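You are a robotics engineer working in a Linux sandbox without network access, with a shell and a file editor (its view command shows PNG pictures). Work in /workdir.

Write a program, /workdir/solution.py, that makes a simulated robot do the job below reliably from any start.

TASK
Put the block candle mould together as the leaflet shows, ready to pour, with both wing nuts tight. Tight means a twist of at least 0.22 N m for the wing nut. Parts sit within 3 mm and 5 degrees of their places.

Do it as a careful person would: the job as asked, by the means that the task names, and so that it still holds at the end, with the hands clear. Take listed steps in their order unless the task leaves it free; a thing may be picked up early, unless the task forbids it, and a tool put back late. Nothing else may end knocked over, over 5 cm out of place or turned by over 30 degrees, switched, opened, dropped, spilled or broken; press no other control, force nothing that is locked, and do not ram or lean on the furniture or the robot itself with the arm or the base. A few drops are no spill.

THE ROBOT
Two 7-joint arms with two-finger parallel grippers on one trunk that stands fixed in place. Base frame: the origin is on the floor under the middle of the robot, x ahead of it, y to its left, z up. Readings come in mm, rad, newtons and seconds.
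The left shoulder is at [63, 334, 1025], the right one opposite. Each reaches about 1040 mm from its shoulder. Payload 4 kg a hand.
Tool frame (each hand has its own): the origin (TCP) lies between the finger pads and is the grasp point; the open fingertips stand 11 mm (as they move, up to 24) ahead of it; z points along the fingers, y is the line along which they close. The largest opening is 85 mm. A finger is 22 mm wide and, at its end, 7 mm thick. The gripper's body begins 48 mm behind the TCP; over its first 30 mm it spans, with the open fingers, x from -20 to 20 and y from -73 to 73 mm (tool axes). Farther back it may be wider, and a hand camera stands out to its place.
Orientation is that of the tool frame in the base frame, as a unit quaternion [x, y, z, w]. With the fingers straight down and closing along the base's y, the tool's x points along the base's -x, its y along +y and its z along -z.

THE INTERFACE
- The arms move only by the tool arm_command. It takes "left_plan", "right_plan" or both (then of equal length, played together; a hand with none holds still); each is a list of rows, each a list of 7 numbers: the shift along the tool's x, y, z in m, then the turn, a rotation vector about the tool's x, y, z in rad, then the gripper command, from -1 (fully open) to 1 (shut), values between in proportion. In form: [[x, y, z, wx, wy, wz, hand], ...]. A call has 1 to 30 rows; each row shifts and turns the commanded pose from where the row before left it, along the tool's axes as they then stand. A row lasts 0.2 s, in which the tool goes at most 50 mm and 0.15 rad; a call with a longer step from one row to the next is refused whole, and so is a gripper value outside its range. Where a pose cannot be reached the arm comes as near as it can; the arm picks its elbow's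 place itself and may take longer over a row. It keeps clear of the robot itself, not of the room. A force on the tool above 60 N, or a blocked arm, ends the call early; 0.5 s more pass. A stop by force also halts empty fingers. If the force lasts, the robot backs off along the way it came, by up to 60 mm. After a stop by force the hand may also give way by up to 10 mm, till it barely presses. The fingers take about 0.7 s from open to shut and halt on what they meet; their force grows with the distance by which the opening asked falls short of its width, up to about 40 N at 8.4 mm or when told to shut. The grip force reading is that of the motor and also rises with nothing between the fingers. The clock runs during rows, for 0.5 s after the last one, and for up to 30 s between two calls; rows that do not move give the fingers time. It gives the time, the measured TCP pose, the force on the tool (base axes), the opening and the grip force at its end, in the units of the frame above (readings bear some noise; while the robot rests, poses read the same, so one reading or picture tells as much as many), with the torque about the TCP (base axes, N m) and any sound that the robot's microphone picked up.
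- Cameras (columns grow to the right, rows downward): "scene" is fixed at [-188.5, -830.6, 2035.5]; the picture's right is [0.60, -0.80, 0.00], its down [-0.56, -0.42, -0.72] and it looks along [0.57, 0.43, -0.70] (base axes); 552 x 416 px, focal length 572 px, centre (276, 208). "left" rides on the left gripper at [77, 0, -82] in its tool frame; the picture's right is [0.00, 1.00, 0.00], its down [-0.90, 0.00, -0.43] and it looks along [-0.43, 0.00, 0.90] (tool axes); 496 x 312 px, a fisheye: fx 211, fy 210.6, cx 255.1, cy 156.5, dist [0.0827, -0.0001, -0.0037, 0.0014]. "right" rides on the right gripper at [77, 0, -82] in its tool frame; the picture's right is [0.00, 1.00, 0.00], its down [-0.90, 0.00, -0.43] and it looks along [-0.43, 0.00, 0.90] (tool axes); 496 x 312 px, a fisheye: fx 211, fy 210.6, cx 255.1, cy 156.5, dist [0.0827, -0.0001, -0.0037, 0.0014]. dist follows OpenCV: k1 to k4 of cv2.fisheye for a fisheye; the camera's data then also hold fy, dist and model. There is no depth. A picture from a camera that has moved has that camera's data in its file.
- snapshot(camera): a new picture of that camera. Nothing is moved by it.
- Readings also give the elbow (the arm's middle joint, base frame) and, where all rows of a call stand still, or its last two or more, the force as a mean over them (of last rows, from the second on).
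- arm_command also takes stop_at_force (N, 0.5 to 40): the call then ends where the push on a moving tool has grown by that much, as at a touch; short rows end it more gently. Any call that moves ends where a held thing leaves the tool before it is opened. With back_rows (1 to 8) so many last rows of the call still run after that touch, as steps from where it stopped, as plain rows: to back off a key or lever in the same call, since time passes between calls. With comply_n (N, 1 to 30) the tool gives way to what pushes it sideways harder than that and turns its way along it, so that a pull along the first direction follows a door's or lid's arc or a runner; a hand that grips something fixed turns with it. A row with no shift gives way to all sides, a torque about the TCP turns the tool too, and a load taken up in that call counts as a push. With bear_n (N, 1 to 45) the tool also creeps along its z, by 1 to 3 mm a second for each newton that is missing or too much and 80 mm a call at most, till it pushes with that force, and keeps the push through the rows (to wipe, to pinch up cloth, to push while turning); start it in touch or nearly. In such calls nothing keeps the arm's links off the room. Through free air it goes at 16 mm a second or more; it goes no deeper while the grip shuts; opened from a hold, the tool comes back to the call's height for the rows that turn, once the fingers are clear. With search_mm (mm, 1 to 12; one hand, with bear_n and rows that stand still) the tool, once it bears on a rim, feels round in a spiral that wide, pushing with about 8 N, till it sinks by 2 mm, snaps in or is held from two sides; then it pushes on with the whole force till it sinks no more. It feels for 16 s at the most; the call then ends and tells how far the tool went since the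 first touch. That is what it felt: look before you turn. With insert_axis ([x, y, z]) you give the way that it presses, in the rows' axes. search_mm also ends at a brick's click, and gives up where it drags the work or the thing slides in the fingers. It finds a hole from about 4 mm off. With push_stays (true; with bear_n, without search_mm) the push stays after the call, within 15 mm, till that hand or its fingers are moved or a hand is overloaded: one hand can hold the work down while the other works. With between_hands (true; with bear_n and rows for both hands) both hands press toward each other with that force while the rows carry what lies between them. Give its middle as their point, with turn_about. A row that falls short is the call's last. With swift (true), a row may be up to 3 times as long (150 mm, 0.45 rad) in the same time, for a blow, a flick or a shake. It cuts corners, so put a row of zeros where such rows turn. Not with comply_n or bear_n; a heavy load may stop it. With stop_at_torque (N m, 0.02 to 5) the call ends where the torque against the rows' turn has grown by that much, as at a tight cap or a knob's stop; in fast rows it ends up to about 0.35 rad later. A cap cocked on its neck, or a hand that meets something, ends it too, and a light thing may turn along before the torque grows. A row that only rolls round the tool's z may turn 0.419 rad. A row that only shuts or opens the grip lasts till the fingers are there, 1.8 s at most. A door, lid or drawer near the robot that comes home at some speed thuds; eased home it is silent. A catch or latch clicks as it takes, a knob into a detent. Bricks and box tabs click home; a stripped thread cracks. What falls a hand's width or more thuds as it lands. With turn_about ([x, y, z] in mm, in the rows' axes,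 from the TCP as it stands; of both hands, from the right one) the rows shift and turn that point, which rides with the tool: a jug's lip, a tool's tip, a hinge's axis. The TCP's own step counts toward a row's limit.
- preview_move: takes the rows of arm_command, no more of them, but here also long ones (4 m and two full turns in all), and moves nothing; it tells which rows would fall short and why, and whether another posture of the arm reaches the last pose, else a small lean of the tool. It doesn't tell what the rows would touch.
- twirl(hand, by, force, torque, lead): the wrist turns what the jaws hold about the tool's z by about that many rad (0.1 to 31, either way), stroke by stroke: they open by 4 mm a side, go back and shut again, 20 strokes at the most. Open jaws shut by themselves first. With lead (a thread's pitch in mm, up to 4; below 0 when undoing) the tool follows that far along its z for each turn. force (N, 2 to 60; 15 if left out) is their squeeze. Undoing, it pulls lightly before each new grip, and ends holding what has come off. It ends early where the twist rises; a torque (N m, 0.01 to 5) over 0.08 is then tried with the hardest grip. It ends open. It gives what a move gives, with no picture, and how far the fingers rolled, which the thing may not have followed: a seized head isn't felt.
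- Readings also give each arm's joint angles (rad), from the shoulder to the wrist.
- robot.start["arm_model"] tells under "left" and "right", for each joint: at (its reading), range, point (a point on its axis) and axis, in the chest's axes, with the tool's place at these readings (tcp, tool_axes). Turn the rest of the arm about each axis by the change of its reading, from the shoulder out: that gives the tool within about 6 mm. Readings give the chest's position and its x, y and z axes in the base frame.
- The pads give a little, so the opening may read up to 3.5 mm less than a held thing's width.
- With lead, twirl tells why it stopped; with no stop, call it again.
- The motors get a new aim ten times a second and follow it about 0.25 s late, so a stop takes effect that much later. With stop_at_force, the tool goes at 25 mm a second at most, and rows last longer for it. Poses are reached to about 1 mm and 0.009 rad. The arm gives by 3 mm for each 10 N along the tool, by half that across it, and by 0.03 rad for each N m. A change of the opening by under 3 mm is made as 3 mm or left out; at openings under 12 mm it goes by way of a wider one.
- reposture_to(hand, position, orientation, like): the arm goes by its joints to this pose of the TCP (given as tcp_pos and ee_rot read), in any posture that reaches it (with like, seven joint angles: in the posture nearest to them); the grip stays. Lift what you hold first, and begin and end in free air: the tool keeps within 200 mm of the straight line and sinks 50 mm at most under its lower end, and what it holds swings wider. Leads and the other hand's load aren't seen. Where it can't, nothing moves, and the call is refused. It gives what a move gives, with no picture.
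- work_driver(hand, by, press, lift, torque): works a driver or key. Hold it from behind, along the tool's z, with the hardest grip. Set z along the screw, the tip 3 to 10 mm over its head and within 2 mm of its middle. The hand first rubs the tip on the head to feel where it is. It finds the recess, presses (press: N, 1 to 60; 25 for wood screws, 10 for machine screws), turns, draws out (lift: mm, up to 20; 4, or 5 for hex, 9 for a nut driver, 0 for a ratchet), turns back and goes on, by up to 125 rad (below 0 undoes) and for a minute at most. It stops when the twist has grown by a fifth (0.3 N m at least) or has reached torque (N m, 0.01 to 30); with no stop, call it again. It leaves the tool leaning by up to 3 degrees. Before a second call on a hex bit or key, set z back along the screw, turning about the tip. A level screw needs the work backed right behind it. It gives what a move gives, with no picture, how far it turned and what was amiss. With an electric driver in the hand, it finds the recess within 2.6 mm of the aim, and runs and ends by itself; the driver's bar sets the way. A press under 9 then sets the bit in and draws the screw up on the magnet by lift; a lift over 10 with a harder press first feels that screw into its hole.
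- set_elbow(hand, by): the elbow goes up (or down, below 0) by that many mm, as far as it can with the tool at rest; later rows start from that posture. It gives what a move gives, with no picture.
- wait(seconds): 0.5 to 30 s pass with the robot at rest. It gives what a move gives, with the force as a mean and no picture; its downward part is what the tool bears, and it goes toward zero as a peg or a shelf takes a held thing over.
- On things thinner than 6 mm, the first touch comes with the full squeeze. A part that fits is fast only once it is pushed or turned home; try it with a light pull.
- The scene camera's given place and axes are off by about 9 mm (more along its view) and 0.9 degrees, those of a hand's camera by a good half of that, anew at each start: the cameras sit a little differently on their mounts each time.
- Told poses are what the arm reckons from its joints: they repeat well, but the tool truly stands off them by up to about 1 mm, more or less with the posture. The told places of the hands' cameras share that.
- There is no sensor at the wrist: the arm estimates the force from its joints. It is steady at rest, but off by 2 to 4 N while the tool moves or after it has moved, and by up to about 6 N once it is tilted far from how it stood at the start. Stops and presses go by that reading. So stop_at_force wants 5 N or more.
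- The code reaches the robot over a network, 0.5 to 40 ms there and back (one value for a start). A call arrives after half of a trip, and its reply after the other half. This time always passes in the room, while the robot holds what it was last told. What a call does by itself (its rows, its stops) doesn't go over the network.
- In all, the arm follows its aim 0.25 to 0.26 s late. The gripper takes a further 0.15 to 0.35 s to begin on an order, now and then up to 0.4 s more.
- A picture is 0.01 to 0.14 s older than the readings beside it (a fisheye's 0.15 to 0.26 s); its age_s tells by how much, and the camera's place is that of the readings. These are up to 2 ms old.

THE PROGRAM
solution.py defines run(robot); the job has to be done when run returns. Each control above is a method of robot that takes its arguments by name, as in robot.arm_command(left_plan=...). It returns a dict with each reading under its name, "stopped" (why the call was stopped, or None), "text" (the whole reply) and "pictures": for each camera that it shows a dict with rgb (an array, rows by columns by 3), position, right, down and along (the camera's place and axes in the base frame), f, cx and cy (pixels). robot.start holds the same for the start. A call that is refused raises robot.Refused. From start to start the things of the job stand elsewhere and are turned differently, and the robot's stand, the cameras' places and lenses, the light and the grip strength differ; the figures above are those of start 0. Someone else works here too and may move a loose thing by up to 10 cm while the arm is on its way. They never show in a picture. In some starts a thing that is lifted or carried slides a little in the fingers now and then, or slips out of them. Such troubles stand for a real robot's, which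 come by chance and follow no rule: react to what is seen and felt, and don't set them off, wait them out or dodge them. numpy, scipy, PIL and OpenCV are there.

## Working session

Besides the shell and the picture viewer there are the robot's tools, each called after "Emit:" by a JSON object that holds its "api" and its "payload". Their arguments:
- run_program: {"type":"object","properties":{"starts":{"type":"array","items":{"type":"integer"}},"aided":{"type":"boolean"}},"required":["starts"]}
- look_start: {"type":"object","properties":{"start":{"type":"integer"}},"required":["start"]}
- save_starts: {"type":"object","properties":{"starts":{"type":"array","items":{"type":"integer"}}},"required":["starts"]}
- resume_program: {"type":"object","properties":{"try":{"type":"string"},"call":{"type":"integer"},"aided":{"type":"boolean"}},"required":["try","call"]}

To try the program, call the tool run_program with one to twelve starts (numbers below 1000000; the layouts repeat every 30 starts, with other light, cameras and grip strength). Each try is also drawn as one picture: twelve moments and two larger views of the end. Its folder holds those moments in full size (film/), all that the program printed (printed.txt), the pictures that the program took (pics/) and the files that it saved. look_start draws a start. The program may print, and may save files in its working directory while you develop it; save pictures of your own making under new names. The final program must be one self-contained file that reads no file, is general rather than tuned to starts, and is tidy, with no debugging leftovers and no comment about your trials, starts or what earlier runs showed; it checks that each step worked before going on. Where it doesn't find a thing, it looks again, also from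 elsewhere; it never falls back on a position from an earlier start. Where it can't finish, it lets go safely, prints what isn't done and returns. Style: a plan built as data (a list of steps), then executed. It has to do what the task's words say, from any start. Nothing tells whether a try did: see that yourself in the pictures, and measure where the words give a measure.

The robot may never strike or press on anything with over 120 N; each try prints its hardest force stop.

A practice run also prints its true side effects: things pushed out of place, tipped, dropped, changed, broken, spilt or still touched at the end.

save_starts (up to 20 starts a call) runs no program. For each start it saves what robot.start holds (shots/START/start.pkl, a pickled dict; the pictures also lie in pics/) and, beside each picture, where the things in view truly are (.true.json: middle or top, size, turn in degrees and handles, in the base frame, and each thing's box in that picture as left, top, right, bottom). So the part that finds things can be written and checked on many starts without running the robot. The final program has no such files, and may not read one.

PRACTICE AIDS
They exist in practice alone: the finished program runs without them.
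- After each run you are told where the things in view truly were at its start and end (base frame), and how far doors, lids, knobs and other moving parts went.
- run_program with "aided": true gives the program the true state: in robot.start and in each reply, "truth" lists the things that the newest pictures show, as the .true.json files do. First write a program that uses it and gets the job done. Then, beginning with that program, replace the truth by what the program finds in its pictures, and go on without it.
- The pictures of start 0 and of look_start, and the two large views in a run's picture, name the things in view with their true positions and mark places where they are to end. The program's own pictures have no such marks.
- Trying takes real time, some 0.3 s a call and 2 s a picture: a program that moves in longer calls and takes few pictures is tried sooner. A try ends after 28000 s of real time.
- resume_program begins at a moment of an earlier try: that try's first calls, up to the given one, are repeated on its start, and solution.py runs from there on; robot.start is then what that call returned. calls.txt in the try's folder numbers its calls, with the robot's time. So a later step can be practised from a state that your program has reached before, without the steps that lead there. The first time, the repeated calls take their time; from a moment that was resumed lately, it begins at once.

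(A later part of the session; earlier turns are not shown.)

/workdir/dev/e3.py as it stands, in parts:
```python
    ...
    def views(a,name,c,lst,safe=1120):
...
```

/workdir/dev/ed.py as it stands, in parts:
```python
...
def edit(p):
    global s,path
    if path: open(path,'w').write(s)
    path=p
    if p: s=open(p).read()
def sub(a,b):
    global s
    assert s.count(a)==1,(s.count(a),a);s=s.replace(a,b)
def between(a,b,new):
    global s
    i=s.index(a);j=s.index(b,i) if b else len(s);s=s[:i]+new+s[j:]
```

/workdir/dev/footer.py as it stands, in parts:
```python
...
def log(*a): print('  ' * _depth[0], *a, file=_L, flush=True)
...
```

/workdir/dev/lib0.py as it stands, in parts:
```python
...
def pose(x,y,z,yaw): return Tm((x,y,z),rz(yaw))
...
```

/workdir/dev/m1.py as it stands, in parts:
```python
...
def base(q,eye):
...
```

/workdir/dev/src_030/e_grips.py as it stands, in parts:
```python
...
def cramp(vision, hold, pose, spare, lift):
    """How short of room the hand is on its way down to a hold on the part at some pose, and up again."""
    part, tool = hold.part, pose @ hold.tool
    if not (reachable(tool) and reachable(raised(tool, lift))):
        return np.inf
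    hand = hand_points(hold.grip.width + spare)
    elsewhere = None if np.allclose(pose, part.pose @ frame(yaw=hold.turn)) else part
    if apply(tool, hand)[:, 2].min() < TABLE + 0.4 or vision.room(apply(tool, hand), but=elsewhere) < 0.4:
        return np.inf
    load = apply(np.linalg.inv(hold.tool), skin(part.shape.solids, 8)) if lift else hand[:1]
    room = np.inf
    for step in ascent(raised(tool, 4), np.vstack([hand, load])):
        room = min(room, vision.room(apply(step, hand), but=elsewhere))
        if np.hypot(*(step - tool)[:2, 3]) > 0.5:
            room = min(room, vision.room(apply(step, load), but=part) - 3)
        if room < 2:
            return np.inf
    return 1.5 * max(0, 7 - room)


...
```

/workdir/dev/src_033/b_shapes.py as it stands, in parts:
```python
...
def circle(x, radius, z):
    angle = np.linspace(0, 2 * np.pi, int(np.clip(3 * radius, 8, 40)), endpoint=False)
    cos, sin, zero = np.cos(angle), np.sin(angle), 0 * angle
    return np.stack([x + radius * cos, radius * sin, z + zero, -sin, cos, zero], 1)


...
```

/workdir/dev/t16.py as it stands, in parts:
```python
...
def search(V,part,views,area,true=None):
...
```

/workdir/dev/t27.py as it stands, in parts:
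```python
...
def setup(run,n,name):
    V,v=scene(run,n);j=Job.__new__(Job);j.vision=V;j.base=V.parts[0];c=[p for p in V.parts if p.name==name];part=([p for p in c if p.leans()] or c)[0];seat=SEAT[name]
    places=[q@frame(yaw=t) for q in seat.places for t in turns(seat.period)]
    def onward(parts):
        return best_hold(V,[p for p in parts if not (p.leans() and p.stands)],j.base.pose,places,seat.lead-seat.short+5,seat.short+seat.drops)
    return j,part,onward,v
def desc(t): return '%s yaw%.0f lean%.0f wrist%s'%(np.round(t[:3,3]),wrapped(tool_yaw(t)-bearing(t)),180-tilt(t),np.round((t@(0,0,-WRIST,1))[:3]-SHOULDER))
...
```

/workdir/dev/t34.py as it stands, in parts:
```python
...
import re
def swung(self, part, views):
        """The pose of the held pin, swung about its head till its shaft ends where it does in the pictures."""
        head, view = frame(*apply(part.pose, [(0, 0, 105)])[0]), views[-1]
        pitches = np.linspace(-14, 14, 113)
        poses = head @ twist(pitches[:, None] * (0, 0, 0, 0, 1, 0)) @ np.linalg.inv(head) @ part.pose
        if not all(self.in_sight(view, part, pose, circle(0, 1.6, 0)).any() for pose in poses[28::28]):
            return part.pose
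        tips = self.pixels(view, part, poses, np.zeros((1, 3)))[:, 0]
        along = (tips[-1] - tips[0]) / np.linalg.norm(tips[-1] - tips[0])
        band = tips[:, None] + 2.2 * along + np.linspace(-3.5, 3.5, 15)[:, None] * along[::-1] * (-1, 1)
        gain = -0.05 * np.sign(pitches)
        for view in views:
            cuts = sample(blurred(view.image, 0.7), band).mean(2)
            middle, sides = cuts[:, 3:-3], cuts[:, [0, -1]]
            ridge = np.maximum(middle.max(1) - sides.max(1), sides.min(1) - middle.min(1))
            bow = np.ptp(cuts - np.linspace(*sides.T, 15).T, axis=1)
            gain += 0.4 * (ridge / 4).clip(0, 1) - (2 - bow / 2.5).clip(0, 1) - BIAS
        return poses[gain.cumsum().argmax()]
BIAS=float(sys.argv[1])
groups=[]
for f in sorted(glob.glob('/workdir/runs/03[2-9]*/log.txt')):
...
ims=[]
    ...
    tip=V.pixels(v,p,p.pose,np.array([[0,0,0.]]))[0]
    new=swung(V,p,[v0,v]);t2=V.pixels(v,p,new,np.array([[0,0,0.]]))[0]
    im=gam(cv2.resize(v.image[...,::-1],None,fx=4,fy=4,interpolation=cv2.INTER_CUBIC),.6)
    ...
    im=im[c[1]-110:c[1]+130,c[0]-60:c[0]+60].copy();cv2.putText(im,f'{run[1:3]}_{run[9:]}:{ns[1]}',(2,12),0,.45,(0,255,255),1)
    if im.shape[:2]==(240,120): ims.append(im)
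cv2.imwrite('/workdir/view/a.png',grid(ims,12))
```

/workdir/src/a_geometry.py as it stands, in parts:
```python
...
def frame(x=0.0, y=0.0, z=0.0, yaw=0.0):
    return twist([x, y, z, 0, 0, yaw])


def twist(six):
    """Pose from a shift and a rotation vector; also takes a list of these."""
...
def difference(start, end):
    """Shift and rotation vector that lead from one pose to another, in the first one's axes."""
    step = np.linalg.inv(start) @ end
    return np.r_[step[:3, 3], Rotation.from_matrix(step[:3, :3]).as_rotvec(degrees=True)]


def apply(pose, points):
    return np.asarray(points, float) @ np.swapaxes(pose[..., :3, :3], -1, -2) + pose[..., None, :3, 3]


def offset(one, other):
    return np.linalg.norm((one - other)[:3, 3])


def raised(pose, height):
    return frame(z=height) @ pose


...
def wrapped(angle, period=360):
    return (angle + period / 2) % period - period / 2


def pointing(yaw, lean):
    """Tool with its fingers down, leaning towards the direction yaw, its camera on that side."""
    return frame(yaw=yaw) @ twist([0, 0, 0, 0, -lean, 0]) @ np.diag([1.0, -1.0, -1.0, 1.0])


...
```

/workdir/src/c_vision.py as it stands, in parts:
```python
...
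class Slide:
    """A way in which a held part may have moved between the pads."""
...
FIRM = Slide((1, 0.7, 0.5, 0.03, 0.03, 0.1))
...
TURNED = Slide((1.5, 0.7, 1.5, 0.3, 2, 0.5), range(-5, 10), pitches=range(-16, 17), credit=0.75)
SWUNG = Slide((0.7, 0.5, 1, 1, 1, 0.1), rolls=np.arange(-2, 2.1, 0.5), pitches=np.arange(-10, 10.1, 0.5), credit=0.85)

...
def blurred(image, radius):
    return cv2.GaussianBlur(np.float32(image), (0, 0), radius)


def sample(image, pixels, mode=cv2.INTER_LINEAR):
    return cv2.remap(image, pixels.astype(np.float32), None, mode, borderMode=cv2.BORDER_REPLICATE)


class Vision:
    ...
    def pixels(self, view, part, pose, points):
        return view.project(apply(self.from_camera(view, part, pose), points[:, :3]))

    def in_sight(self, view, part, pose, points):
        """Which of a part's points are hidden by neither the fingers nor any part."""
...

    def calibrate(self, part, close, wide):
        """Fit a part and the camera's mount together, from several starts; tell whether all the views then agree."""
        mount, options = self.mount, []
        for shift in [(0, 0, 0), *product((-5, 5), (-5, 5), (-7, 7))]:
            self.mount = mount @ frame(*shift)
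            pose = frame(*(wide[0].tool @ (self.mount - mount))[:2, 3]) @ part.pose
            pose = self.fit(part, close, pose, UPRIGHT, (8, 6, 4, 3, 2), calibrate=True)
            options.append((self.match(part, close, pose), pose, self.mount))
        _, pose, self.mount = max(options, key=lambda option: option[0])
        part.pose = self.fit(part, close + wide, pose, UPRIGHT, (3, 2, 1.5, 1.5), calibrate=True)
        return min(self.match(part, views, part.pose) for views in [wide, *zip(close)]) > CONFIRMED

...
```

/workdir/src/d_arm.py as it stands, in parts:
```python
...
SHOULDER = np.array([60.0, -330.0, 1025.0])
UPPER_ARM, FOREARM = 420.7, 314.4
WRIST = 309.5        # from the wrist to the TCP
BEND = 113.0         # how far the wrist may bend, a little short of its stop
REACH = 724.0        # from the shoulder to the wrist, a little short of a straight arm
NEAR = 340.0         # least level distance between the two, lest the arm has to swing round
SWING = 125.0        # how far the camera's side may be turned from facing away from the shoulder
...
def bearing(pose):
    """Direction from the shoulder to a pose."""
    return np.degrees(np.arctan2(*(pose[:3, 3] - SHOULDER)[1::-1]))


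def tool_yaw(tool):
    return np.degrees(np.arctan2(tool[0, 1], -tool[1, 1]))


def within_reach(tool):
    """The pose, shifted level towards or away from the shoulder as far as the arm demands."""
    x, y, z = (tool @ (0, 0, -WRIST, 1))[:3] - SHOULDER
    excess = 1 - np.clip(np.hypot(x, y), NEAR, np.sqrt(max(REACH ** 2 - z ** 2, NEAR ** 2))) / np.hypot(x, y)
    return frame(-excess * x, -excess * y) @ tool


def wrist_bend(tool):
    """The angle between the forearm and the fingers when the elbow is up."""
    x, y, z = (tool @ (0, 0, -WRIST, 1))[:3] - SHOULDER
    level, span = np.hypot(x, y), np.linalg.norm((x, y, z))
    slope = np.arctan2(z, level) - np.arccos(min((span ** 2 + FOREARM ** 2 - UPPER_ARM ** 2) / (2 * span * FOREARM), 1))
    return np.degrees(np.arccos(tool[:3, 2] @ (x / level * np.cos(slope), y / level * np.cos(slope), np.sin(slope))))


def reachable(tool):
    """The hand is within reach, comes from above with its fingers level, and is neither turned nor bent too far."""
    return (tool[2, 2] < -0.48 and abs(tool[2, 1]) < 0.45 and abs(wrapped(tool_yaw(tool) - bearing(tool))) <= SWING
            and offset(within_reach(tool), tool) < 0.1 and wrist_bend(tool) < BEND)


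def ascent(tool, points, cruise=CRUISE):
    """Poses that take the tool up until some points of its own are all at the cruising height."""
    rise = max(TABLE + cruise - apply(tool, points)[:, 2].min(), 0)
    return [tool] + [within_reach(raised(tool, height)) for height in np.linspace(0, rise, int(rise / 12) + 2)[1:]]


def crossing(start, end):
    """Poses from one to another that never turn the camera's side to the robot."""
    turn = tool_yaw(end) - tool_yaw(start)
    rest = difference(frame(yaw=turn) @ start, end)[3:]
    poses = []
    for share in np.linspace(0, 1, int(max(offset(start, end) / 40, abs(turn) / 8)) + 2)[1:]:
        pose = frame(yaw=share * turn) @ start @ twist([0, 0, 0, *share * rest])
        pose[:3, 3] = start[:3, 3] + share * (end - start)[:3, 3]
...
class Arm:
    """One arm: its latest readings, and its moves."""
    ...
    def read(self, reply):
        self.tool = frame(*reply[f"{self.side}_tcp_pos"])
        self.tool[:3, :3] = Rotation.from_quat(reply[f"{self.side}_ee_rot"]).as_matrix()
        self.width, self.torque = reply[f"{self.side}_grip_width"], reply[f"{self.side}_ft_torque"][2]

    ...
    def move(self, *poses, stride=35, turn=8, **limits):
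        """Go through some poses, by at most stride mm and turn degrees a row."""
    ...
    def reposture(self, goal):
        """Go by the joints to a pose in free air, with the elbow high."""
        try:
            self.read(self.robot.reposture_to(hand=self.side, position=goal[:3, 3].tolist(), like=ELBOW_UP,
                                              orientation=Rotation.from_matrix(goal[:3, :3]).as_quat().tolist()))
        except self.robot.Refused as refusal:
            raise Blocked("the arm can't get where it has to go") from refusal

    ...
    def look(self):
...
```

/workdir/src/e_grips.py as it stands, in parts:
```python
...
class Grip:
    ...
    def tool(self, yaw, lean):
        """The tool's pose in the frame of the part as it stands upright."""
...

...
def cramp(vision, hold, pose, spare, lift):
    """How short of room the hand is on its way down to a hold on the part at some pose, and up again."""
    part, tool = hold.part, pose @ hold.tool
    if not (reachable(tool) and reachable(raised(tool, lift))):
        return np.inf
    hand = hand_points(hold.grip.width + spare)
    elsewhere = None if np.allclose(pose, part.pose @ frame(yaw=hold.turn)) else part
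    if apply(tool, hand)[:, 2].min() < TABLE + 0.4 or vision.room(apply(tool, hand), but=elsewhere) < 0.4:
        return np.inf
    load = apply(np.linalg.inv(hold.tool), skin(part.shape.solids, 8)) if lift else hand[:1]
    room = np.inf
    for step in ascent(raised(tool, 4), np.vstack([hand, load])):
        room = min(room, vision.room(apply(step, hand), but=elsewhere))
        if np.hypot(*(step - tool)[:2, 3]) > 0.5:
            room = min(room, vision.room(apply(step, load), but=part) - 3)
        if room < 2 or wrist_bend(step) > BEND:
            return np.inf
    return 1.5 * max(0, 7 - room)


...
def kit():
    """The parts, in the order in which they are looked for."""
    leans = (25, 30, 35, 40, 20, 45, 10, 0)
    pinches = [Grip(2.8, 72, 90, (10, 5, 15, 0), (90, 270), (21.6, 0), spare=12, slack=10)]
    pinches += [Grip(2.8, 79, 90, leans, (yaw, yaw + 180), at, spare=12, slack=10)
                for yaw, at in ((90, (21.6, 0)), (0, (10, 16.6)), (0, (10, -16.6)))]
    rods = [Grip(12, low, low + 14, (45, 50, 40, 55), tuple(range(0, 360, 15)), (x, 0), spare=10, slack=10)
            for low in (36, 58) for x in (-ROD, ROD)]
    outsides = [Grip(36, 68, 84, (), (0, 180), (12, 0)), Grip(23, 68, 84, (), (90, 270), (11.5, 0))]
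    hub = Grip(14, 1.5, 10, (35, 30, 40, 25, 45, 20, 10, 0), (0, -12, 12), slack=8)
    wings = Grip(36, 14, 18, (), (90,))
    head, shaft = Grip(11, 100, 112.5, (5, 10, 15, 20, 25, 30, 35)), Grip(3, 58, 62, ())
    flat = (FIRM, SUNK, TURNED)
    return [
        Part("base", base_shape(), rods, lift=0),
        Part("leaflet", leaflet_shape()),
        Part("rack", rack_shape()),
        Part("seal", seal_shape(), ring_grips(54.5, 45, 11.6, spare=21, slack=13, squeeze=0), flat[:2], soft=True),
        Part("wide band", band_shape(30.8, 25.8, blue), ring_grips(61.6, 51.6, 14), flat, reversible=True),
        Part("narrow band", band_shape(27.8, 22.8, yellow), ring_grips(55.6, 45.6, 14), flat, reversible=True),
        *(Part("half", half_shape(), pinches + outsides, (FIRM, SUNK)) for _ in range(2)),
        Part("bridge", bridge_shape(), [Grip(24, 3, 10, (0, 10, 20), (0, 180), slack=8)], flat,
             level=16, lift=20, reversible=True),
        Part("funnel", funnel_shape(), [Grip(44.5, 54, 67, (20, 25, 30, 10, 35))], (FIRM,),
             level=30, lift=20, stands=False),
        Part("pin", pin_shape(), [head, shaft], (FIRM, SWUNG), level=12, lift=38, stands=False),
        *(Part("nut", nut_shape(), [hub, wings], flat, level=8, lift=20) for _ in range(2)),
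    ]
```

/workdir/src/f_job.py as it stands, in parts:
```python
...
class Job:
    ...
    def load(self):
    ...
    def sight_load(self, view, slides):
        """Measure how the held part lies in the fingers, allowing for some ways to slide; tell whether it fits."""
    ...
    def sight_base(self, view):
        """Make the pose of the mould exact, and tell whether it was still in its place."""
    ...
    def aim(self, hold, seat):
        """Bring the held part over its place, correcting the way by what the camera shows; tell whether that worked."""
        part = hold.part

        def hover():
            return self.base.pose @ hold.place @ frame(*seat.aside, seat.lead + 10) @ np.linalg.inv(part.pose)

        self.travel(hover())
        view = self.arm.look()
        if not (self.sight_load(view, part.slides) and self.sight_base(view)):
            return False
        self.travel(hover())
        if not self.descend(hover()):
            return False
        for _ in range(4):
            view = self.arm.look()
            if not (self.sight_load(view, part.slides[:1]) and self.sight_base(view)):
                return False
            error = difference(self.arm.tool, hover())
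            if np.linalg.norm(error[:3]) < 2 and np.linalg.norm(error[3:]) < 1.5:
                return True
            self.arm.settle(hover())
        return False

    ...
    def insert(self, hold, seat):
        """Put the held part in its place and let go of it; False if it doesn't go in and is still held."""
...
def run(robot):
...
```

View /workdir/view/a.png

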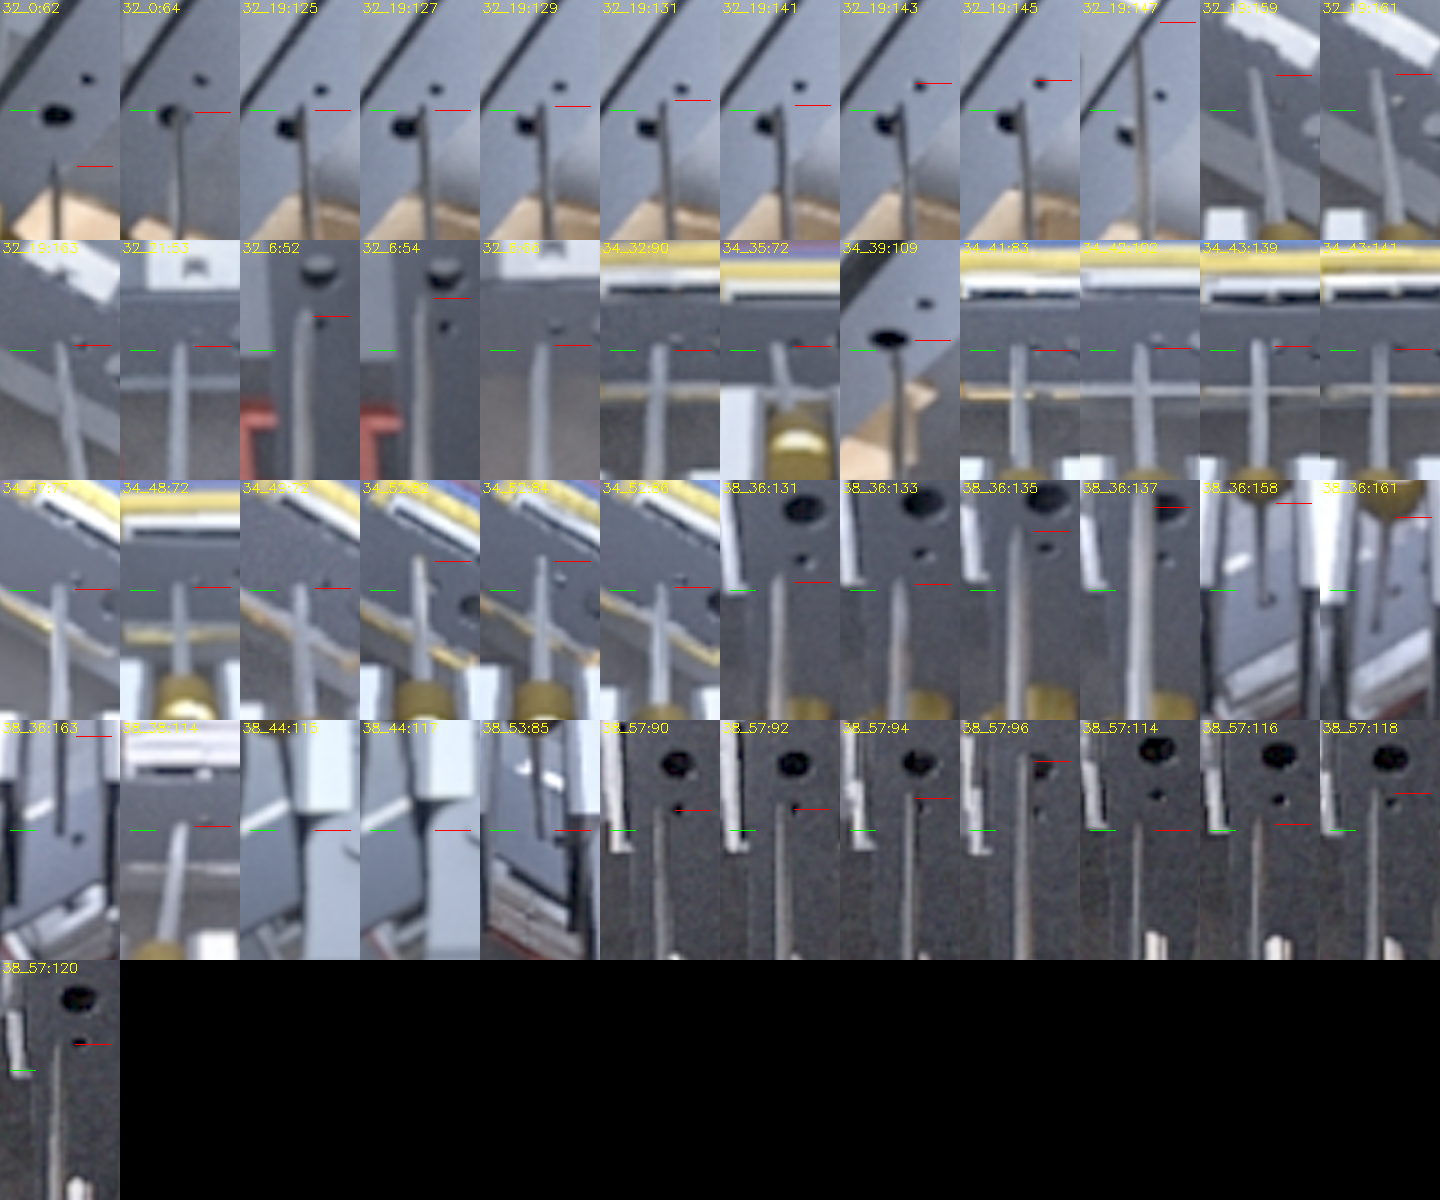

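```bash
cd /workdir && cp -r src dev/src_038 && PYTHONPATH=dev python3 - <<'E'
from ed import *
edit('src/c_vision.py')
sub('''SWUNG = Slide((0.7, 0.5, 1, 1, 1, 0.1), rolls=np.arange(-2, 2.1, 0.5), pitches=np.arange(-10, 10.1, 0.5), credit=0.85)''',
'''ROLLED = Slide((1.5, 0.5, 1, 1, 0.1, 0.1), rolls=np.arange(-2, 2.1, 0.5), credit=0.85)''')
sub('''    def calibrate(self, part, close, wide):''','''    def swung(self, part, views):
        """The held pin's pose, swung about its head so that its shaft ends where it does in some views."""
        view, head = views[-1], frame(*apply(part.pose, [(0, 0, 105)])[0])
        start, end = self.pixels(view, part, part.pose, np.array([(0, 0, 10), (0, 0, 0)]))
        along = (end - start) / np.linalg.norm(end - start)
        pitches = np.linspace(-14, 14, 113)[:, None] * (0, 0, 0, 0, -np.sign(along[1]), 0)
        poses = head @ twist(pitches) @ np.linalg.inv(head) @ part.pose          # from short to long in the picture
        if not all(self.in_sight(view, part, pose, circle(0, 1.6, 0)).any() for pose in poses[42::14]):
            return part.pose
        tips = self.pixels(view, part, poses, np.zeros((1, 3))) + 2.2 * along    # blur makes it look longer
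        gain = -0.05 * np.sign(np.arange(-56, 57))
        for view in views:
            cuts = sample(blurred(view.image, 0.7), tips + np.outer(np.linspace(-3.5, 3.5, 15), (-along[1], along[0])))
            middle, sides = cuts[:, 3:-3].mean(2), cuts[:, [0, -1]].mean(2)
            ridge = np.maximum(middle.max(1) - sides.max(1), sides.min(1) - middle.min(1))
            bow = np.ptp(cuts.mean(2) - np.linspace(*sides.T, 15).T, axis=1)
            gain += (ridge / 10).clip(0, 0.4) - (2 - bow / 2.5).clip(0, 1) - 0.1
        return poses[gain.cumsum().argmax()]

    def calibrate(self, part, close, wide):''')
edit('src/e_grips.py')
sub("(FIRM, SWUNG)","(FIRM, ROLLED)")
edit('src/f_job.py')
sub('''        view = self.arm.look()
        if not (self.sight_load(view, part.slides) and self.sight_base(view)):
            return False''','''        views = [self.arm.look()]
        if not (self.sight_load(views[0], part.slides) and self.sight_base(views[0])):
            return False''')
sub('''            view = self.arm.look()
            if not (self.sight_load(view, part.slides[:1]) and self.sight_base(view)):
                return False
''','''            views.append(self.arm.look())
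            if not (self.sight_load(views[-1], part.slides[:1]) and self.sight_base(views[-1])):
                return False
            if seat.swings:
                part.pose = self.vision.swung(part, views)
''')
edit(None)
s=open('dev/t34.py').read()
s=s.replace("new=swung(V,p,[v0,v])","new=V.swung(p,[v0,v])").replace("if im.shape[:2]==(240,120): ims.append(im)","if im.shape[:2]==(240,120) and run[:3]!='032': ims.append(im)")
open('dev/t34.py','w').write(s)
E
python3 dev/t34.py 0.1; ls dev/*.py | tr '\n' ' '; python3 -c "
import pickle,glob
f=glob.glob('/workdir/shots/*/start.pkl')[0];d=pickle.load(open(f,'rb'));print(d['arm_model']['right'])"
```

```text
dev/drops.py dev/e1.py dev/e10.py dev/e11.py dev/e12.py dev/e13.py dev/e14.py dev/e2.py dev/e3.py dev/e4.py dev/e5.py dev/e6.py dev/e7.py dev/e8.py dev/e9.py dev/ed.py dev/embed.py dev/fit0.py dev/footer.py dev/kin.py dev/lib0.py dev/m1.py dev/m2.py dev/m3.py dev/meas.py dev/off.py dev/plot.py dev/show.py dev/summ.py dev/summ2.py dev/sv.py dev/t1.py dev/t10.py dev/t11.py dev/t12.py dev/t13.py dev/t14.py dev/t15.py dev/t16.py dev/t17.py dev/t18.py dev/t19.py dev/t2.py dev/t20.py dev/t21.py dev/t22.py dev/t23.py dev/t24.py dev/t25.py dev/t26.py dev/t27.py dev/t28.py dev/t29.py dev/t3.py dev/t30.py dev/t31.py dev/t32.py dev/t33.py dev/t34.py dev/t4.py dev/t5.py dev/t6.py dev/t7.py dev/t8.py dev/t9.py dev/vis.py dev/x1.py dev/x2.py dev/x3.py dev/x4.py dev/x8.py dev/x9.py {'at': [1.49819, -0.29897, 1.0095, 1.38509, 0.26756, 1.90764, 2.72202], 'range': [[-3.05433, 3.05433], [-2.19911, 2.19911], [-3.05433, 3.05433], [0.03491, 2.53073], [-3.05433, 3.05433], [-2.04204, 2.04204], [-3.05433, 3.05433]], 'point': [[60.0, -330.0, -128.4], [65.4, -330.4, 0.0], [67.2, -392.7, 201.0], [59.7, -449.1, 403.7], [236.4, -363.7, 474.2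], [327.6, -322.8, 509.2], [327.6, -322.7, 341.7]], 'axis': [[0.0, 0.0, 1.0], [-0.9974, 0.0725, 0.0], [0.0214, 0.2938, -0.9556], [-0.4723, 0.8454, 0.2494], [-0.8621, -0.3841, -0.3306], [-0.4069, 0.9135, -0.0002], [-0.0002, 0.0001, 1.0]], 'slides': [False, False, False, False, False, False, False], 'tcp': [327.6, -322.7, 199.7], 'tool_axes': [[-1.0, 0.0006, -0.0002], [0.0006, 1.0, -0.0001], [0.0002, -0.0001, -1.0]]}
```

View /workdir/view/a.png

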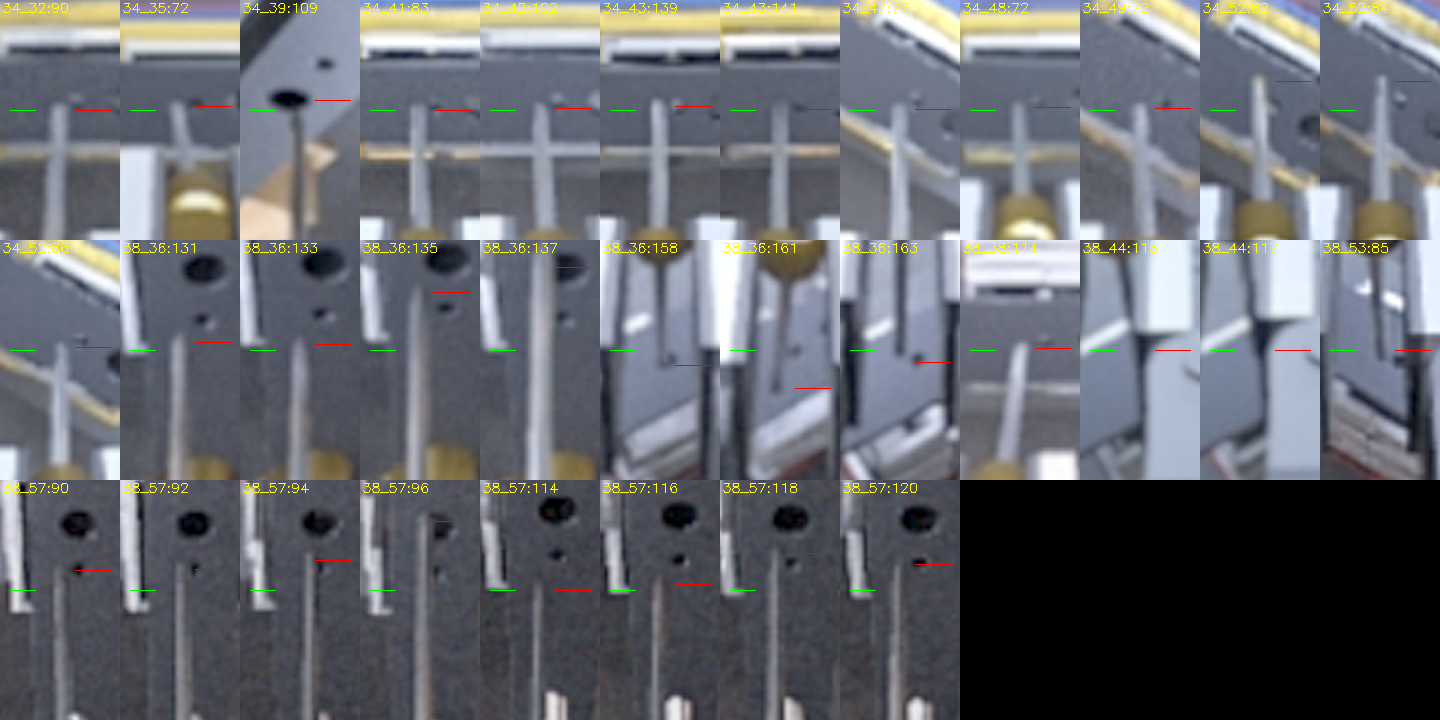

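```bash
cd /workdir && cat dev/kin.py; cat dev/t27.py; grep -n -A6 ">aim pin w11 at(0, 0) lean35" runs/038_start45/log.txt | head -12; grep -n "reposture" runs/038_start45/calls.txt | head -5
```

```text
import numpy as np,pickle,json
from scipy.spatial.transform import Rotation as Rot
def truth(s):
    th={}
    for c in ['scene','left','right']:
        for t in json.load(open(f'/workdir/shots/{s}/pics/000_{c}.true.json'))['things']:
            th[(t['name'],tuple(t['centre']))]=t
    return list(th.values())
if __name__=='__main__':
  for s in range(30):
    th=truth(s);d=pickle.load(open(f'shots/{s}/start.pkl','rb'))
    b=[t for t in th if t['name']=='mould base'][0];a=np.radians(b['yaw']);c=np.array(b['centre'][:2]);e=np.array([np.cos(a),np.sin(a)])
    S=np.array([60,-330]);SL=np.array([60,330])
    f=lambda n,S=S:[int(np.linalg.norm(np.array(t['centre'][:2])-S)) for t in th if t['name']==n]
    print(s,b['centre'][:2],b['yaw'],'rods',[int(np.linalg.norm(c+k*57*e-S)) for k in(-1,1)],'baseL',f('mould base',SL),'pin',f('wick pin'),'fun',f('filling funnel'),'half',f('mould half'),'seal',f('mould seal'),'nb',f('narrow clamp band'),np.round(d['right_joint angles'],1)[[0,2,4,6]],np.round(d['left_joint angles'],1)[[0,2,4,6]])
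"""replan at a saved view: t27.py run n name"""
import sys,time;sys.path.insert(0,'/workdir/dev')
from sv import *
SEAT={s[2]:s[3] for s in PLAN if len(s)>2}
def setup(run,n,name):
    V,v=scene(run,n);j=Job.__new__(Job);j.vision=V;j.base=V.parts[0];c=[p for p in V.parts if p.name==name];part=([p for p in c if p.leans()] or c)[0];seat=SEAT[name]
    places=[q@frame(yaw=t) for q in seat.places for t in turns(seat.period)]
    def onward(parts):
        return best_hold(V,[p for p in parts if not (p.leans() and p.stands)],j.base.pose,places,seat.lead-seat.short+5,seat.short+seat.drops)
    return j,part,onward,v
def desc(t): return '%s yaw%.0f lean%.0f wrist%s'%(np.round(t[:3,3]),wrapped(tool_yaw(t)-bearing(t)),180-tilt(t),np.round((t@(0,0,-WRIST,1))[:3]-SHOULDER))
if __name__=='__main__':
    j,part,onward,v=setup(sys.argv[1],int(sys.argv[2]),sys.argv[3]);h=onward([part])
    print(desc(part.pose@frame(yaw=h.turn)@h.tool),'->',desc(j.base.pose@h.place@h.tool))
388:     >aim pin w11 at(0, 0) lean35 c13.6  [call 571 t910.0]
389-       >reposture  [call 573 t919.3]
390-         !! Blocked the arm can't get where it has to go
391-       !! Blocked the arm can't get where it has to go
392-     !! Blocked the arm can't get where it has to go
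393-   >let_go pin 10.8
394-   >set_down   [call 574 t919.3]
--
672:     >aim pin w11 at(0, 0) lean35 c12.7  [call 1037 t1779.5]
673-       >reposture  [call 1039 t1789.0]
674-         !! Blocked the arm can't get where it has to go
675-       !! Blocked the arm can't get where it has to go
2:2 5.9 s reposture_to
4:4 15.1 s reposture_to
```

```bash
cd /workdir && cat > dev/ik.py <<'E'
import sys;sys.path.insert(0,'/workdir/dev')
from t27 import *
from scipy.optimize import least_squares
D=pickle.load(open(glob.glob('/workdir/shots/*/start.pkl')[0],'rb'));M=D['arm_model']['right']
at,rg,pt,ax=(np.array(M[k]) for k in('at','range','point','axis'))
def fk(q):
    T=np.eye(4)
    for i in range(7):
        R=np.eye(4);R[:3,:3]=Rotation.from_rotvec(ax[i]*(q[i]-at[i])).as_matrix();T=T@frame(*pt[i])@R@frame(*-pt[i])
    E=frame(*M['tcp']);E[:3,:3]=np.array(M['tool_axes']).T
    return frame(z=1025)@T@E
def ik(goal,q0,w=.3):
    r=least_squares(lambda q:np.r_[difference(fk(q),goal)*(1,1,1,5,5,5),w*(q-q0)],np.clip(q0,rg[:,0]+.01,rg[:,1]-.01),bounds=rg.T);return r.x,np.abs(r.fun[:6]).max()
if __name__=='__main__':
    j,part,onward,v=setup('038_start45',93,'pin');h=onward([part]) if 0 else None
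    j,part,onward,v=setup('038_start45',94,'pin');h=onward([part])
    g=j.base.pose@h.place@h.tool
    print(desc(part.pose@frame(yaw=h.turn)@h.tool),'->',desc(g))
    for z in(0,107,132):
        t=within_reach(raised(g,z));print(z,desc(t),wrist_bend(t))
        for q0 in([0,.5,0,1,0,1.6,0],[0,.5,0,1,0,1.6,2.5],[0,.5,0,1,0,1.6,-2.5],[0,.5,0,1,2,-1.6,0]):print('  ',*ik(t,np.array(q0,float)))
    s=part.pose@frame(yaw=h.turn)@h.tool;a=raised(s,140);b=raised(g,132);q=np.array([0,.5,0,1,0,1.6,0.])
    for t in crossing(a,b)[::3]:q,e=ik(t,q);print(desc(t),q,round(e,1))
E
python3 dev/ik.py; sed -n 571,575p runs/038_start45/calls.txt; grep "view 9[456] " runs/038_start45/log.txt
```

```text
[ 562. -565.  932.] yaw88 lean60 wrist[ 378. -473.   62.] -> [ 622. -256. 1042.] yaw-100 lean35 wrist[ 554. -104.  270.]
0 [ 622. -256. 1042.] yaw-100 lean35 wrist[ 554. -104.  270.] 85.01950674411393
   [-0.13  0.65  0.12  1.13 -0.68  1.51 -1.3 ] 0.00040727423058204955
   [-0.42  1.6  -2.66  1.66  1.52  2.04  3.05] 91.23569562658065
   [-0.39  0.69 -0.42  1.11 -0.36  1.4  -1.49] 0.0004135528111859091
   [-0.25  0.66 -0.12  1.12  2.6  -1.46  1.76] 0.0005540892113345262
107 [ 622. -256. 1149.] yaw-100 lean35 wrist[ 554. -104.  377.] 100.61170249357805
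   [-0.17  0.64  0.05  0.8  -0.65  1.77 -1.51] 0.0005155203826731529
   [-0.41  1.43 -2.73  1.48  1.45  2.04  3.05] 92.35405294052578
   [-0.34  0.67 -0.38  0.79 -0.39  1.7  -1.64] 0.0002712064762448473
   [-0.2   0.64 -0.04  0.8   2.54 -1.75  1.6 ] 0.0005030956713682678
132 [ 622. -256. 1174.] yaw-100 lean35 wrist[ 554. -104.  402.] 104.93720747178578
   [-0.18  0.66  0.02  0.69 -0.64  1.83 -1.58] 0.0007266716346937838
   [-0.41  1.4  -2.74  1.44  1.44  2.04  3.05] 93.20937149680935
   [-0.32  0.68 -0.38  0.68 -0.39  1.78 -1.68] 0.00025627544666051433
   [-0.19  0.66 -0.01  0.69  2.52 -1.83  1.55] 0.00048792691851448855
[ 565. -549. 1077.] yaw78 lean55 wrist[ 358. -427.  228.] [-1.13  0.72 -0.5   1.22 -0.64  1.42  1.83] 0.0
[ 574. -503. 1092.] yaw50 lean41 wrist[ 341. -279.  301.] [-0.97  0.37 -0.41  1.53 -0.59  1.04  1.41] 0.0
[ 583. -457. 1108.] yaw22 lean27 wrist[ 386. -147.  359.] [-0.57  0.26 -0.27  1.48 -0.16  1.    0.53] 0.0
[ 592. -410. 1123.] yaw-6 lean12 wrist[468. -63. 400.] [-0.21  0.39 -0.12  1.15  0.08  1.39 -0.17] 0.0
[ 601. -364. 1139.] yaw-35 lean2 wrist[549. -40. 423.] [-0.09  0.63 -0.05  0.68  0.01  1.86 -0.61] 0.0
[ 601. -316. 1154.] yaw-63 lean16 wrist[582. -62. 426.] [-0.21  0.76 -0.4   0.47  0.01  2.04 -1.18] 5.6
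[ 619. -271. 1169.] yaw-91 lean31 wrist[573. -98. 411.] [-0.28  0.77 -0.45  0.5  -0.24  1.94 -1.62] 0.0
571 910.0 s arm_command
572 916.6 s arm_command
573 919.3 s arm_command
574 925.6 s arm_command
575 931.8 s arm_command
     view 94 call 562 [ 561.1 -565.3 1070. ] j [-1.1  0.9 -0.5  1.  -0.6  1.6  1.9]
     view 95 call 567 [ 560.4 -561.7  959.2] j [-1.1  1.  -0.5  1.2 -0.6  1.4  2.1]
     view 96 call 584 [ 527.1 -403.7 1145.4] j [ 0.2  0.2  0.1  1.4  0.4  1.3 -1.1]
```

```bash
cd /workdir && cat > solution.py <<'E'
import numpy as np
from scipy.spatial.transform import Rotation
def run(robot):
    s=robot.start
    print(s['text'][:900])
    R=Rotation.from_euler('z',-100+7.5,degrees=True)*Rotation.from_euler('y',35,degrees=True)*Rotation.from_matrix(np.diag([1.,-1,-1]))
    for z,like in ((1174,[0,.5,0,1,0,1.6,0]),(1174,None),(1174,list(s['right_joint angles'])),(1150,[0,.5,0,1,0,1.6,0])):
        try:
            d=robot.reposture_to(hand='right',position=[622,-256,z],orientation=R.as_quat().tolist(),**({'like':like} if like else {}))
            print('ok',z,like,d['right_tcp_pos'],d['right_joint angles'])
        except robot.Refused as e: print('refused',z,like,e)
E
ls runs | grep 038_start45
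```

```text
038_start45
```

Emit:
{"api": "resume_program", "payload": {"try": "038_start45", "call": 572}}

```text
start 45: the program ran to its end; ended at 917 s after 4 calls; force stops 0; side effects: mould pin is still touched; picture: runs/039_start45/film.png
truly, at the start (base frame, mm): mould base middle [623.0, -233.0, 967.0], turned -93.0 degrees; mould seal middle [650.0, -57.0, 906.0], turned -93.0 degrees; mould half middle [643.0, 39.0, 945.0], turned -73.0 degrees; mould half middle [647.0, 113.0, 945.0], turned 120.0 degrees; wide clamp band middle [556.0, -67.0, 907.0], turned -95.0 degrees; narrow clamp band middle [552.0, 126.0, 907.0], turned -74.0 degrees; mould bridge middle [571.0, -486.0, 921.0], turned -73.0 degrees; wick pin middle [691.0, -398.0, 968.0], turned -73.0 degrees; filling funnel middle [717.0, -484.0, 963.0], turned -73.0 degrees; wing nut middle [621.0, -424.0, 918.0], turned -81.0 degrees; wing nut middle [646.0, -510.0, 918.0], turned -65.0 degrees; leaflet middle [806.0, 22.0, 1033.0], turned -87.0 degrees
truly, at the end (base frame, mm): mould base middle [623.0, -233.0, 967.0], turned -93.0 degrees; mould seal middle [624.0, -232.0, 922.0], turned -93.0 degrees; mould half middle [623.0, -247.0, 965.0], turned -93.0 degrees; mould half middle [624.0, -218.0, 965.0], turned 88.0 degrees; wide clamp band middle [556.0, -67.0, 907.0], turned -95.0 degrees; narrow clamp band middle [552.0, 126.0, 907.0], turned -74.0 degrees; mould bridge middle [624.0, -234.0, 1015.0], turned -93.0 degrees; wick pin middle [631.0, -436.0, 1093.0], turned -100.0 degrees; filling funnel middle [717.0, -484.0, 963.0], turned -73.0 degrees; wing nut middle [626.0, -175.0, 1031.0], turned 169.0 degrees; wing nut middle [668.0,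 -511.0, 915.0], turned -103.0 degrees; fittings rack middle [638.0, -466.0, 922.0], turned -73.0 degrees; block candle middle [860.0, -550.0, 944.0], turned -76.0 degrees; block candle middle [860.0, -625.0, 944.0], turned -106.0 degrees
truly, parts that move: top black chest drawer slides from 0 (shut) to 353 (open) mm: 0 at the start, 0 to 0 on the way, 0 at the end; second black chest drawer slides from 0 (shut) to 353 (open) mm: 0 at the start, 0 to 0 on the way, 0 at the end
clock: 916.6
left_tcp_pos: [200.3, 649.9, 1200.2]
left_ee_rot: [1.0, 0.002, 0.001, -0.001]
left_force: [-1.3, -0.5, 0.1]
left_ft_torque: [0.06, -0.03, 0.13]
left_grip_width: 85.1
left_grasp_force: 0.1
left_joint angles: [-0.958, 0.094, 0.237, 1.267, -0.023, 1.78, 1.187]
left_elbow: [79.1, 367.0, 1444.0]
right_tcp_pos: [588.8, -432.4, 1142.6]
right_ee_rot: [0.985, -0.026, 0.168, 0.004]
right_force: [0.6, 0.7, -1.5]
right_ft_torque: [-0.15, -0.13, -0.09]
right_grip_width: 10.8
right_grasp_force: 24.9
right_joint angles: [-0.346, 0.305, -0.175, 1.246, 0.005, 1.26, 0.134]
right_elbow: [176.1, -378.0, 1426.0]
right joints allow a turn about the tool's z of: [3.316, -3.142]
chest position: [0.0, 0.1, 1025.0]
chest axes: [[1.0, 0.0, 0.0], [0.0, 1.0, 0.0], [0.0, 0.0, 1.0]]
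refused 1174 [0, 0.5, 0, 1, 0, 1.6, 0] it found no way there; nothing moved
refused 1174 None it found no way there; nothing moved
refused 1174 [-0.346, 0.305, -0.175, 1.246, 0.005, 1.26, 0.134] it found no way there; nothing moved
refused 1150 [0, 0.5, 0, 1, 0, 1.6, 0] it found no way there; nothing moved
```

```bash
cd /workdir && cat src/[a-d]_*.py > solution.py && cat >> solution.py <<'E'
def run(robot):
    a=Arm(robot,'right');a.opening=0
    g=frame(622,-256,1174)@pointing(-92.5,-35)
    for k in range(2):
        a.move(*crossing(a.tool,g),stride=45,turn=8.5);print(np.round(difference(a.tool,g),1))
    for z in (0,30,60,100):
        try: a.reposture(raised(g,z)@frame(yaw=3));print('ok',z)
        except Blocked as e: print('refused',z,e.__cause__)
E
```

```text
(no output)
```

Emit:
{"api": "resume_program", "payload": {"try": "038_start45", "call": 572}}

```text
start 45: the program ran to its end; ended at 928 s after 6 calls; force stops 0; side effects: mould pin is still touched; picture: runs/040_start45/film.png
truly, at the start (base frame, mm): mould base middle [623.0, -233.0, 967.0], turned -93.0 degrees; mould seal middle [650.0, -57.0, 906.0], turned -93.0 degrees; mould half middle [643.0, 39.0, 945.0], turned -73.0 degrees; mould half middle [647.0, 113.0, 945.0], turned 120.0 degrees; wide clamp band middle [556.0, -67.0, 907.0], turned -95.0 degrees; narrow clamp band middle [552.0, 126.0, 907.0], turned -74.0 degrees; mould bridge middle [571.0, -486.0, 921.0], turned -73.0 degrees; wick pin middle [691.0, -398.0, 968.0], turned -73.0 degrees; filling funnel middle [717.0, -484.0, 963.0], turned -73.0 degrees; wing nut middle [621.0, -424.0, 918.0], turned -81.0 degrees; wing nut middle [646.0, -510.0, 918.0], turned -65.0 degrees; leaflet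 middle [806.0, 22.0, 1033.0], turned -87.0 degrees
truly, at the end (base frame, mm): mould base middle [623.0, -233.0, 967.0], turned -93.0 degrees; mould seal middle [624.0, -232.0, 922.0], turned -93.0 degrees; mould half middle [623.0, -247.0, 965.0], turned -93.0 degrees; mould half middle [624.0, -218.0, 965.0], turned 88.0 degrees; wide clamp band middle [556.0, -67.0, 907.0], turned -95.0 degrees; narrow clamp band middle [552.0, 126.0, 907.0], turned -74.0 degrees; mould bridge middle [624.0, -234.0, 1015.0], turned -93.0 degrees; wick pin middle [621.0, -241.0, 1171.0], turned 164.0 degrees; filling funnel middle [717.0, -484.0, 963.0], turned -73.0 degrees; wing nut middle [626.0, -175.0, 1031.0], turned 169.0 degrees; wing nut middle [668.0, -511.0, 915.0], turned -103.0 degrees; fittings rack middle [638.0, -466.0, 922.0], turned -73.0 degrees; leaflet middle [806.0, 22.0, 1033.0], turned -87.0 degrees
truly, parts that move: top black chest drawer slides from 0 (shut) to 353 (open) mm: 0 at the start, 0 to 0 on the way, 0 at the end
[-52.8 -70.5  -3.8  14.3 -25.7  40.8]
[-51.4 -65.1  -0.8  12.9 -24.1  38.1]
ok 0
ok 30
ok 60
refused 100 it found no way there; nothing moved
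```

```bash
cd /workdir && PYTHONPATH=dev python3 - <<'E'
from ed import *
edit('src/d_arm.py')
between('def within_reach(tool):','def ascent(','''def wrist_bend(tool):
    """The angle between the forearm and the fingers when the elbow is up."""
    x, y, z = (tool @ (0, 0, -WRIST, 1))[:3] - SHOULDER
    level, span = np.hypot(x, y), np.linalg.norm((x, y, z))
    fold = np.arccos(min((span ** 2 + FOREARM ** 2 - UPPER_ARM ** 2) / (2 * span * FOREARM), 1))
    slope = np.arctan2(z, level) - fold
    return np.degrees(np.arccos(tool[:3, 2] @ (x / level * np.cos(slope), y / level * np.cos(slope), np.sin(slope))))


def within_reach(tool):
    """The pose, shifted level towards or away from the shoulder as far as the arm and its wrist demand."""
    x, y, z = (tool @ (0, 0, -WRIST, 1))[:3] - SHOULDER
    level, pose = np.hypot(x, y), tool.copy()
    for span in np.arange(np.clip(level, NEAR, np.sqrt(max(REACH ** 2 - z ** 2, NEAR ** 2))), NEAR - 1, -4):
        pose[:2, 3] = tool[:2, 3] + np.array([x, y]) * (span / level - 1)
        if wrist_bend(pose) < BEND:
            break
    return pose


def reachable(tool):
    """The hand is within reach, comes from above with its fingers level, and is neither turned nor bent too far."""
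    return (tool[2, 2] < -0.48 and abs(tool[2, 1]) < 0.45 and abs(wrapped(tool_yaw(tool) - bearing(tool))) <= SWING
            and wrist_bend(tool) < BEND and offset(within_reach(tool), tool) < 0.1)


''')
edit('src/e_grips.py')
sub("if room < 2 or wrist_bend(step) > BEND:","if room < 2:")
edit(None)
E
cat src/[a-d]_*.py > solution.py && cat >> solution.py <<'E'
def run(robot):
    a=Arm(robot,'right');a.opening=0
    g=frame(622,-256,1174)@pointing(-92.5,-35)
    for k in range(2):
        a.move(*crossing(a.tool,g),stride=45,turn=8.5);print(np.round(difference(a.tool,g),1), robot.wait(seconds=.5)['right_joint angles'])
E
```

```text
(no output)
```

Emit:
{"api": "resume_program", "payload": {"try": "038_start45", "call": 572}}

```text
start 45: the program ran to its end; ended at 925 s after 4 calls; force stops 0; side effects: mould pin is still touched; picture: runs/041_start45/film.png
truly, at the start (base frame, mm): mould base middle [623.0, -233.0, 967.0], turned -93.0 degrees; mould seal middle [650.0, -57.0, 906.0], turned -93.0 degrees; mould half middle [643.0, 39.0, 945.0], turned -73.0 degrees; mould half middle [647.0, 113.0, 945.0], turned 120.0 degrees; wide clamp band middle [556.0, -67.0, 907.0], turned -95.0 degrees; narrow clamp band middle [552.0, 126.0, 907.0], turned -74.0 degrees; mould bridge middle [571.0, -486.0, 921.0], turned -73.0 degrees; wick pin middle [691.0, -398.0, 968.0], turned -73.0 degrees; filling funnel middle [717.0, -484.0, 963.0], turned -73.0 degrees; wing nut middle [621.0, -424.0, 918.0], turned -81.0 degrees; wing nut middle [646.0, -510.0, 918.0], turned -65.0 degrees; leaflet middle [806.0, 22.0, 1033.0], turned -87.0 degrees
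truly, at the end (base frame, mm): mould base middle [623.0, -233.0, 967.0], turned -93.0 degrees; mould seal middle [624.0, -232.0, 922.0], turned -93.0 degrees; mould half middle [623.0, -247.0, 965.0], turned -93.0 degrees; mould half middle [624.0, -218.0, 965.0], turned 88.0 degrees; wide clamp band middle [556.0, -67.0, 907.0], turned -95.0 degrees; narrow clamp band middle [552.0, 126.0, 907.0], turned -74.0 degrees; mould bridge middle [624.0, -234.0, 1015.0], turned -93.0 degrees; wick pin middle [622.0, -240.0, 1111.0], turned 167.0 degrees; filling funnel middle [717.0, -484.0, 963.0], turned -73.0 degrees; wing nut middle [626.0, -175.0, 1031.0], turned 169.0 degrees; wing nut middle [668.0, -511.0, 915.0], turned -103.0 degrees; fittings rack middle [638.0, -466.0, 922.0], turned -73.0 degrees; leaflet middle [806.0, 22.0, 1033.0], turned -87.0 degrees; top black chest drawer middle [649.0, -190.0, 765.0], slid to 0.0 (shut 0.0, open 353.0); block candle middle [860.0, -550.0, 944.0], turned -76.0 degrees
truly, parts that move: top black chest drawer slides from 0 (shut) to 353 (open) mm: 0 at the start, 0 to 0 on the way, 0 at the end
[ 0.6  1.1  0.6 -0.2  0.2 -0.2] [-0.204, 0.66, -0.049, 0.684, -0.599, 1.826, -1.6]
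[-0.  -0.5  0.   0.1 -0.   0.3] [-0.204, 0.66, -0.051, 0.688, -0.597, 1.827, -1.592]
```

```bash
cd /workdir && python3 - <<'E'
import glob,re,collections,numpy as np
D=collections.defaultdict(list)
for f in sorted(glob.glob('runs/03[0-8]*/log.txt')):
    for l in open(f):
        m=re.search(r'>gap (\D+?) w',l)
        if m:name=m.group(1)
        m=re.search(r'^\s*gap ([\d.]+) .* m([\d.]+)',l)
        if m and float(m.group(1))<4: D[name].append(float(m.group(2)))
for k,v in D.items(): print(k,len(v),sorted(v)[:8],np.median(v))
E
grep -h ">drag" runs/038*/log.txt | wc -l
```

```text
seal 43 [0.57, 0.61, 0.62, 0.72, 0.74, 0.75, 0.76, 0.76] 0.81
half 132 [0.63, 0.64, 0.64, 0.65, 0.65, 0.65, 0.66, 0.66] 0.8
wide band 19 [0.79, 0.79, 0.79, 0.82, 0.83, 0.83, 0.83, 0.84] 0.84
narrow band 19 [0.85, 0.85, 0.86, 0.88, 0.88, 0.88, 0.9, 0.9] 0.91
bridge 34 [0.67, 0.68, 0.79, 0.8, 0.8, 0.8, 0.81, 0.82] 0.85
nut 52 [0.62, 0.65, 0.66, 0.66, 0.66, 0.68, 0.69, 0.69] 0.725
pin 26 [0.45, 0.73, 0.76, 0.78, 0.78, 0.78, 0.79, 0.8] 0.83
funnel 26 [0.6, 0.67, 0.68, 0.68, 0.68, 0.69, 0.7, 0.71] 0.75
0
```

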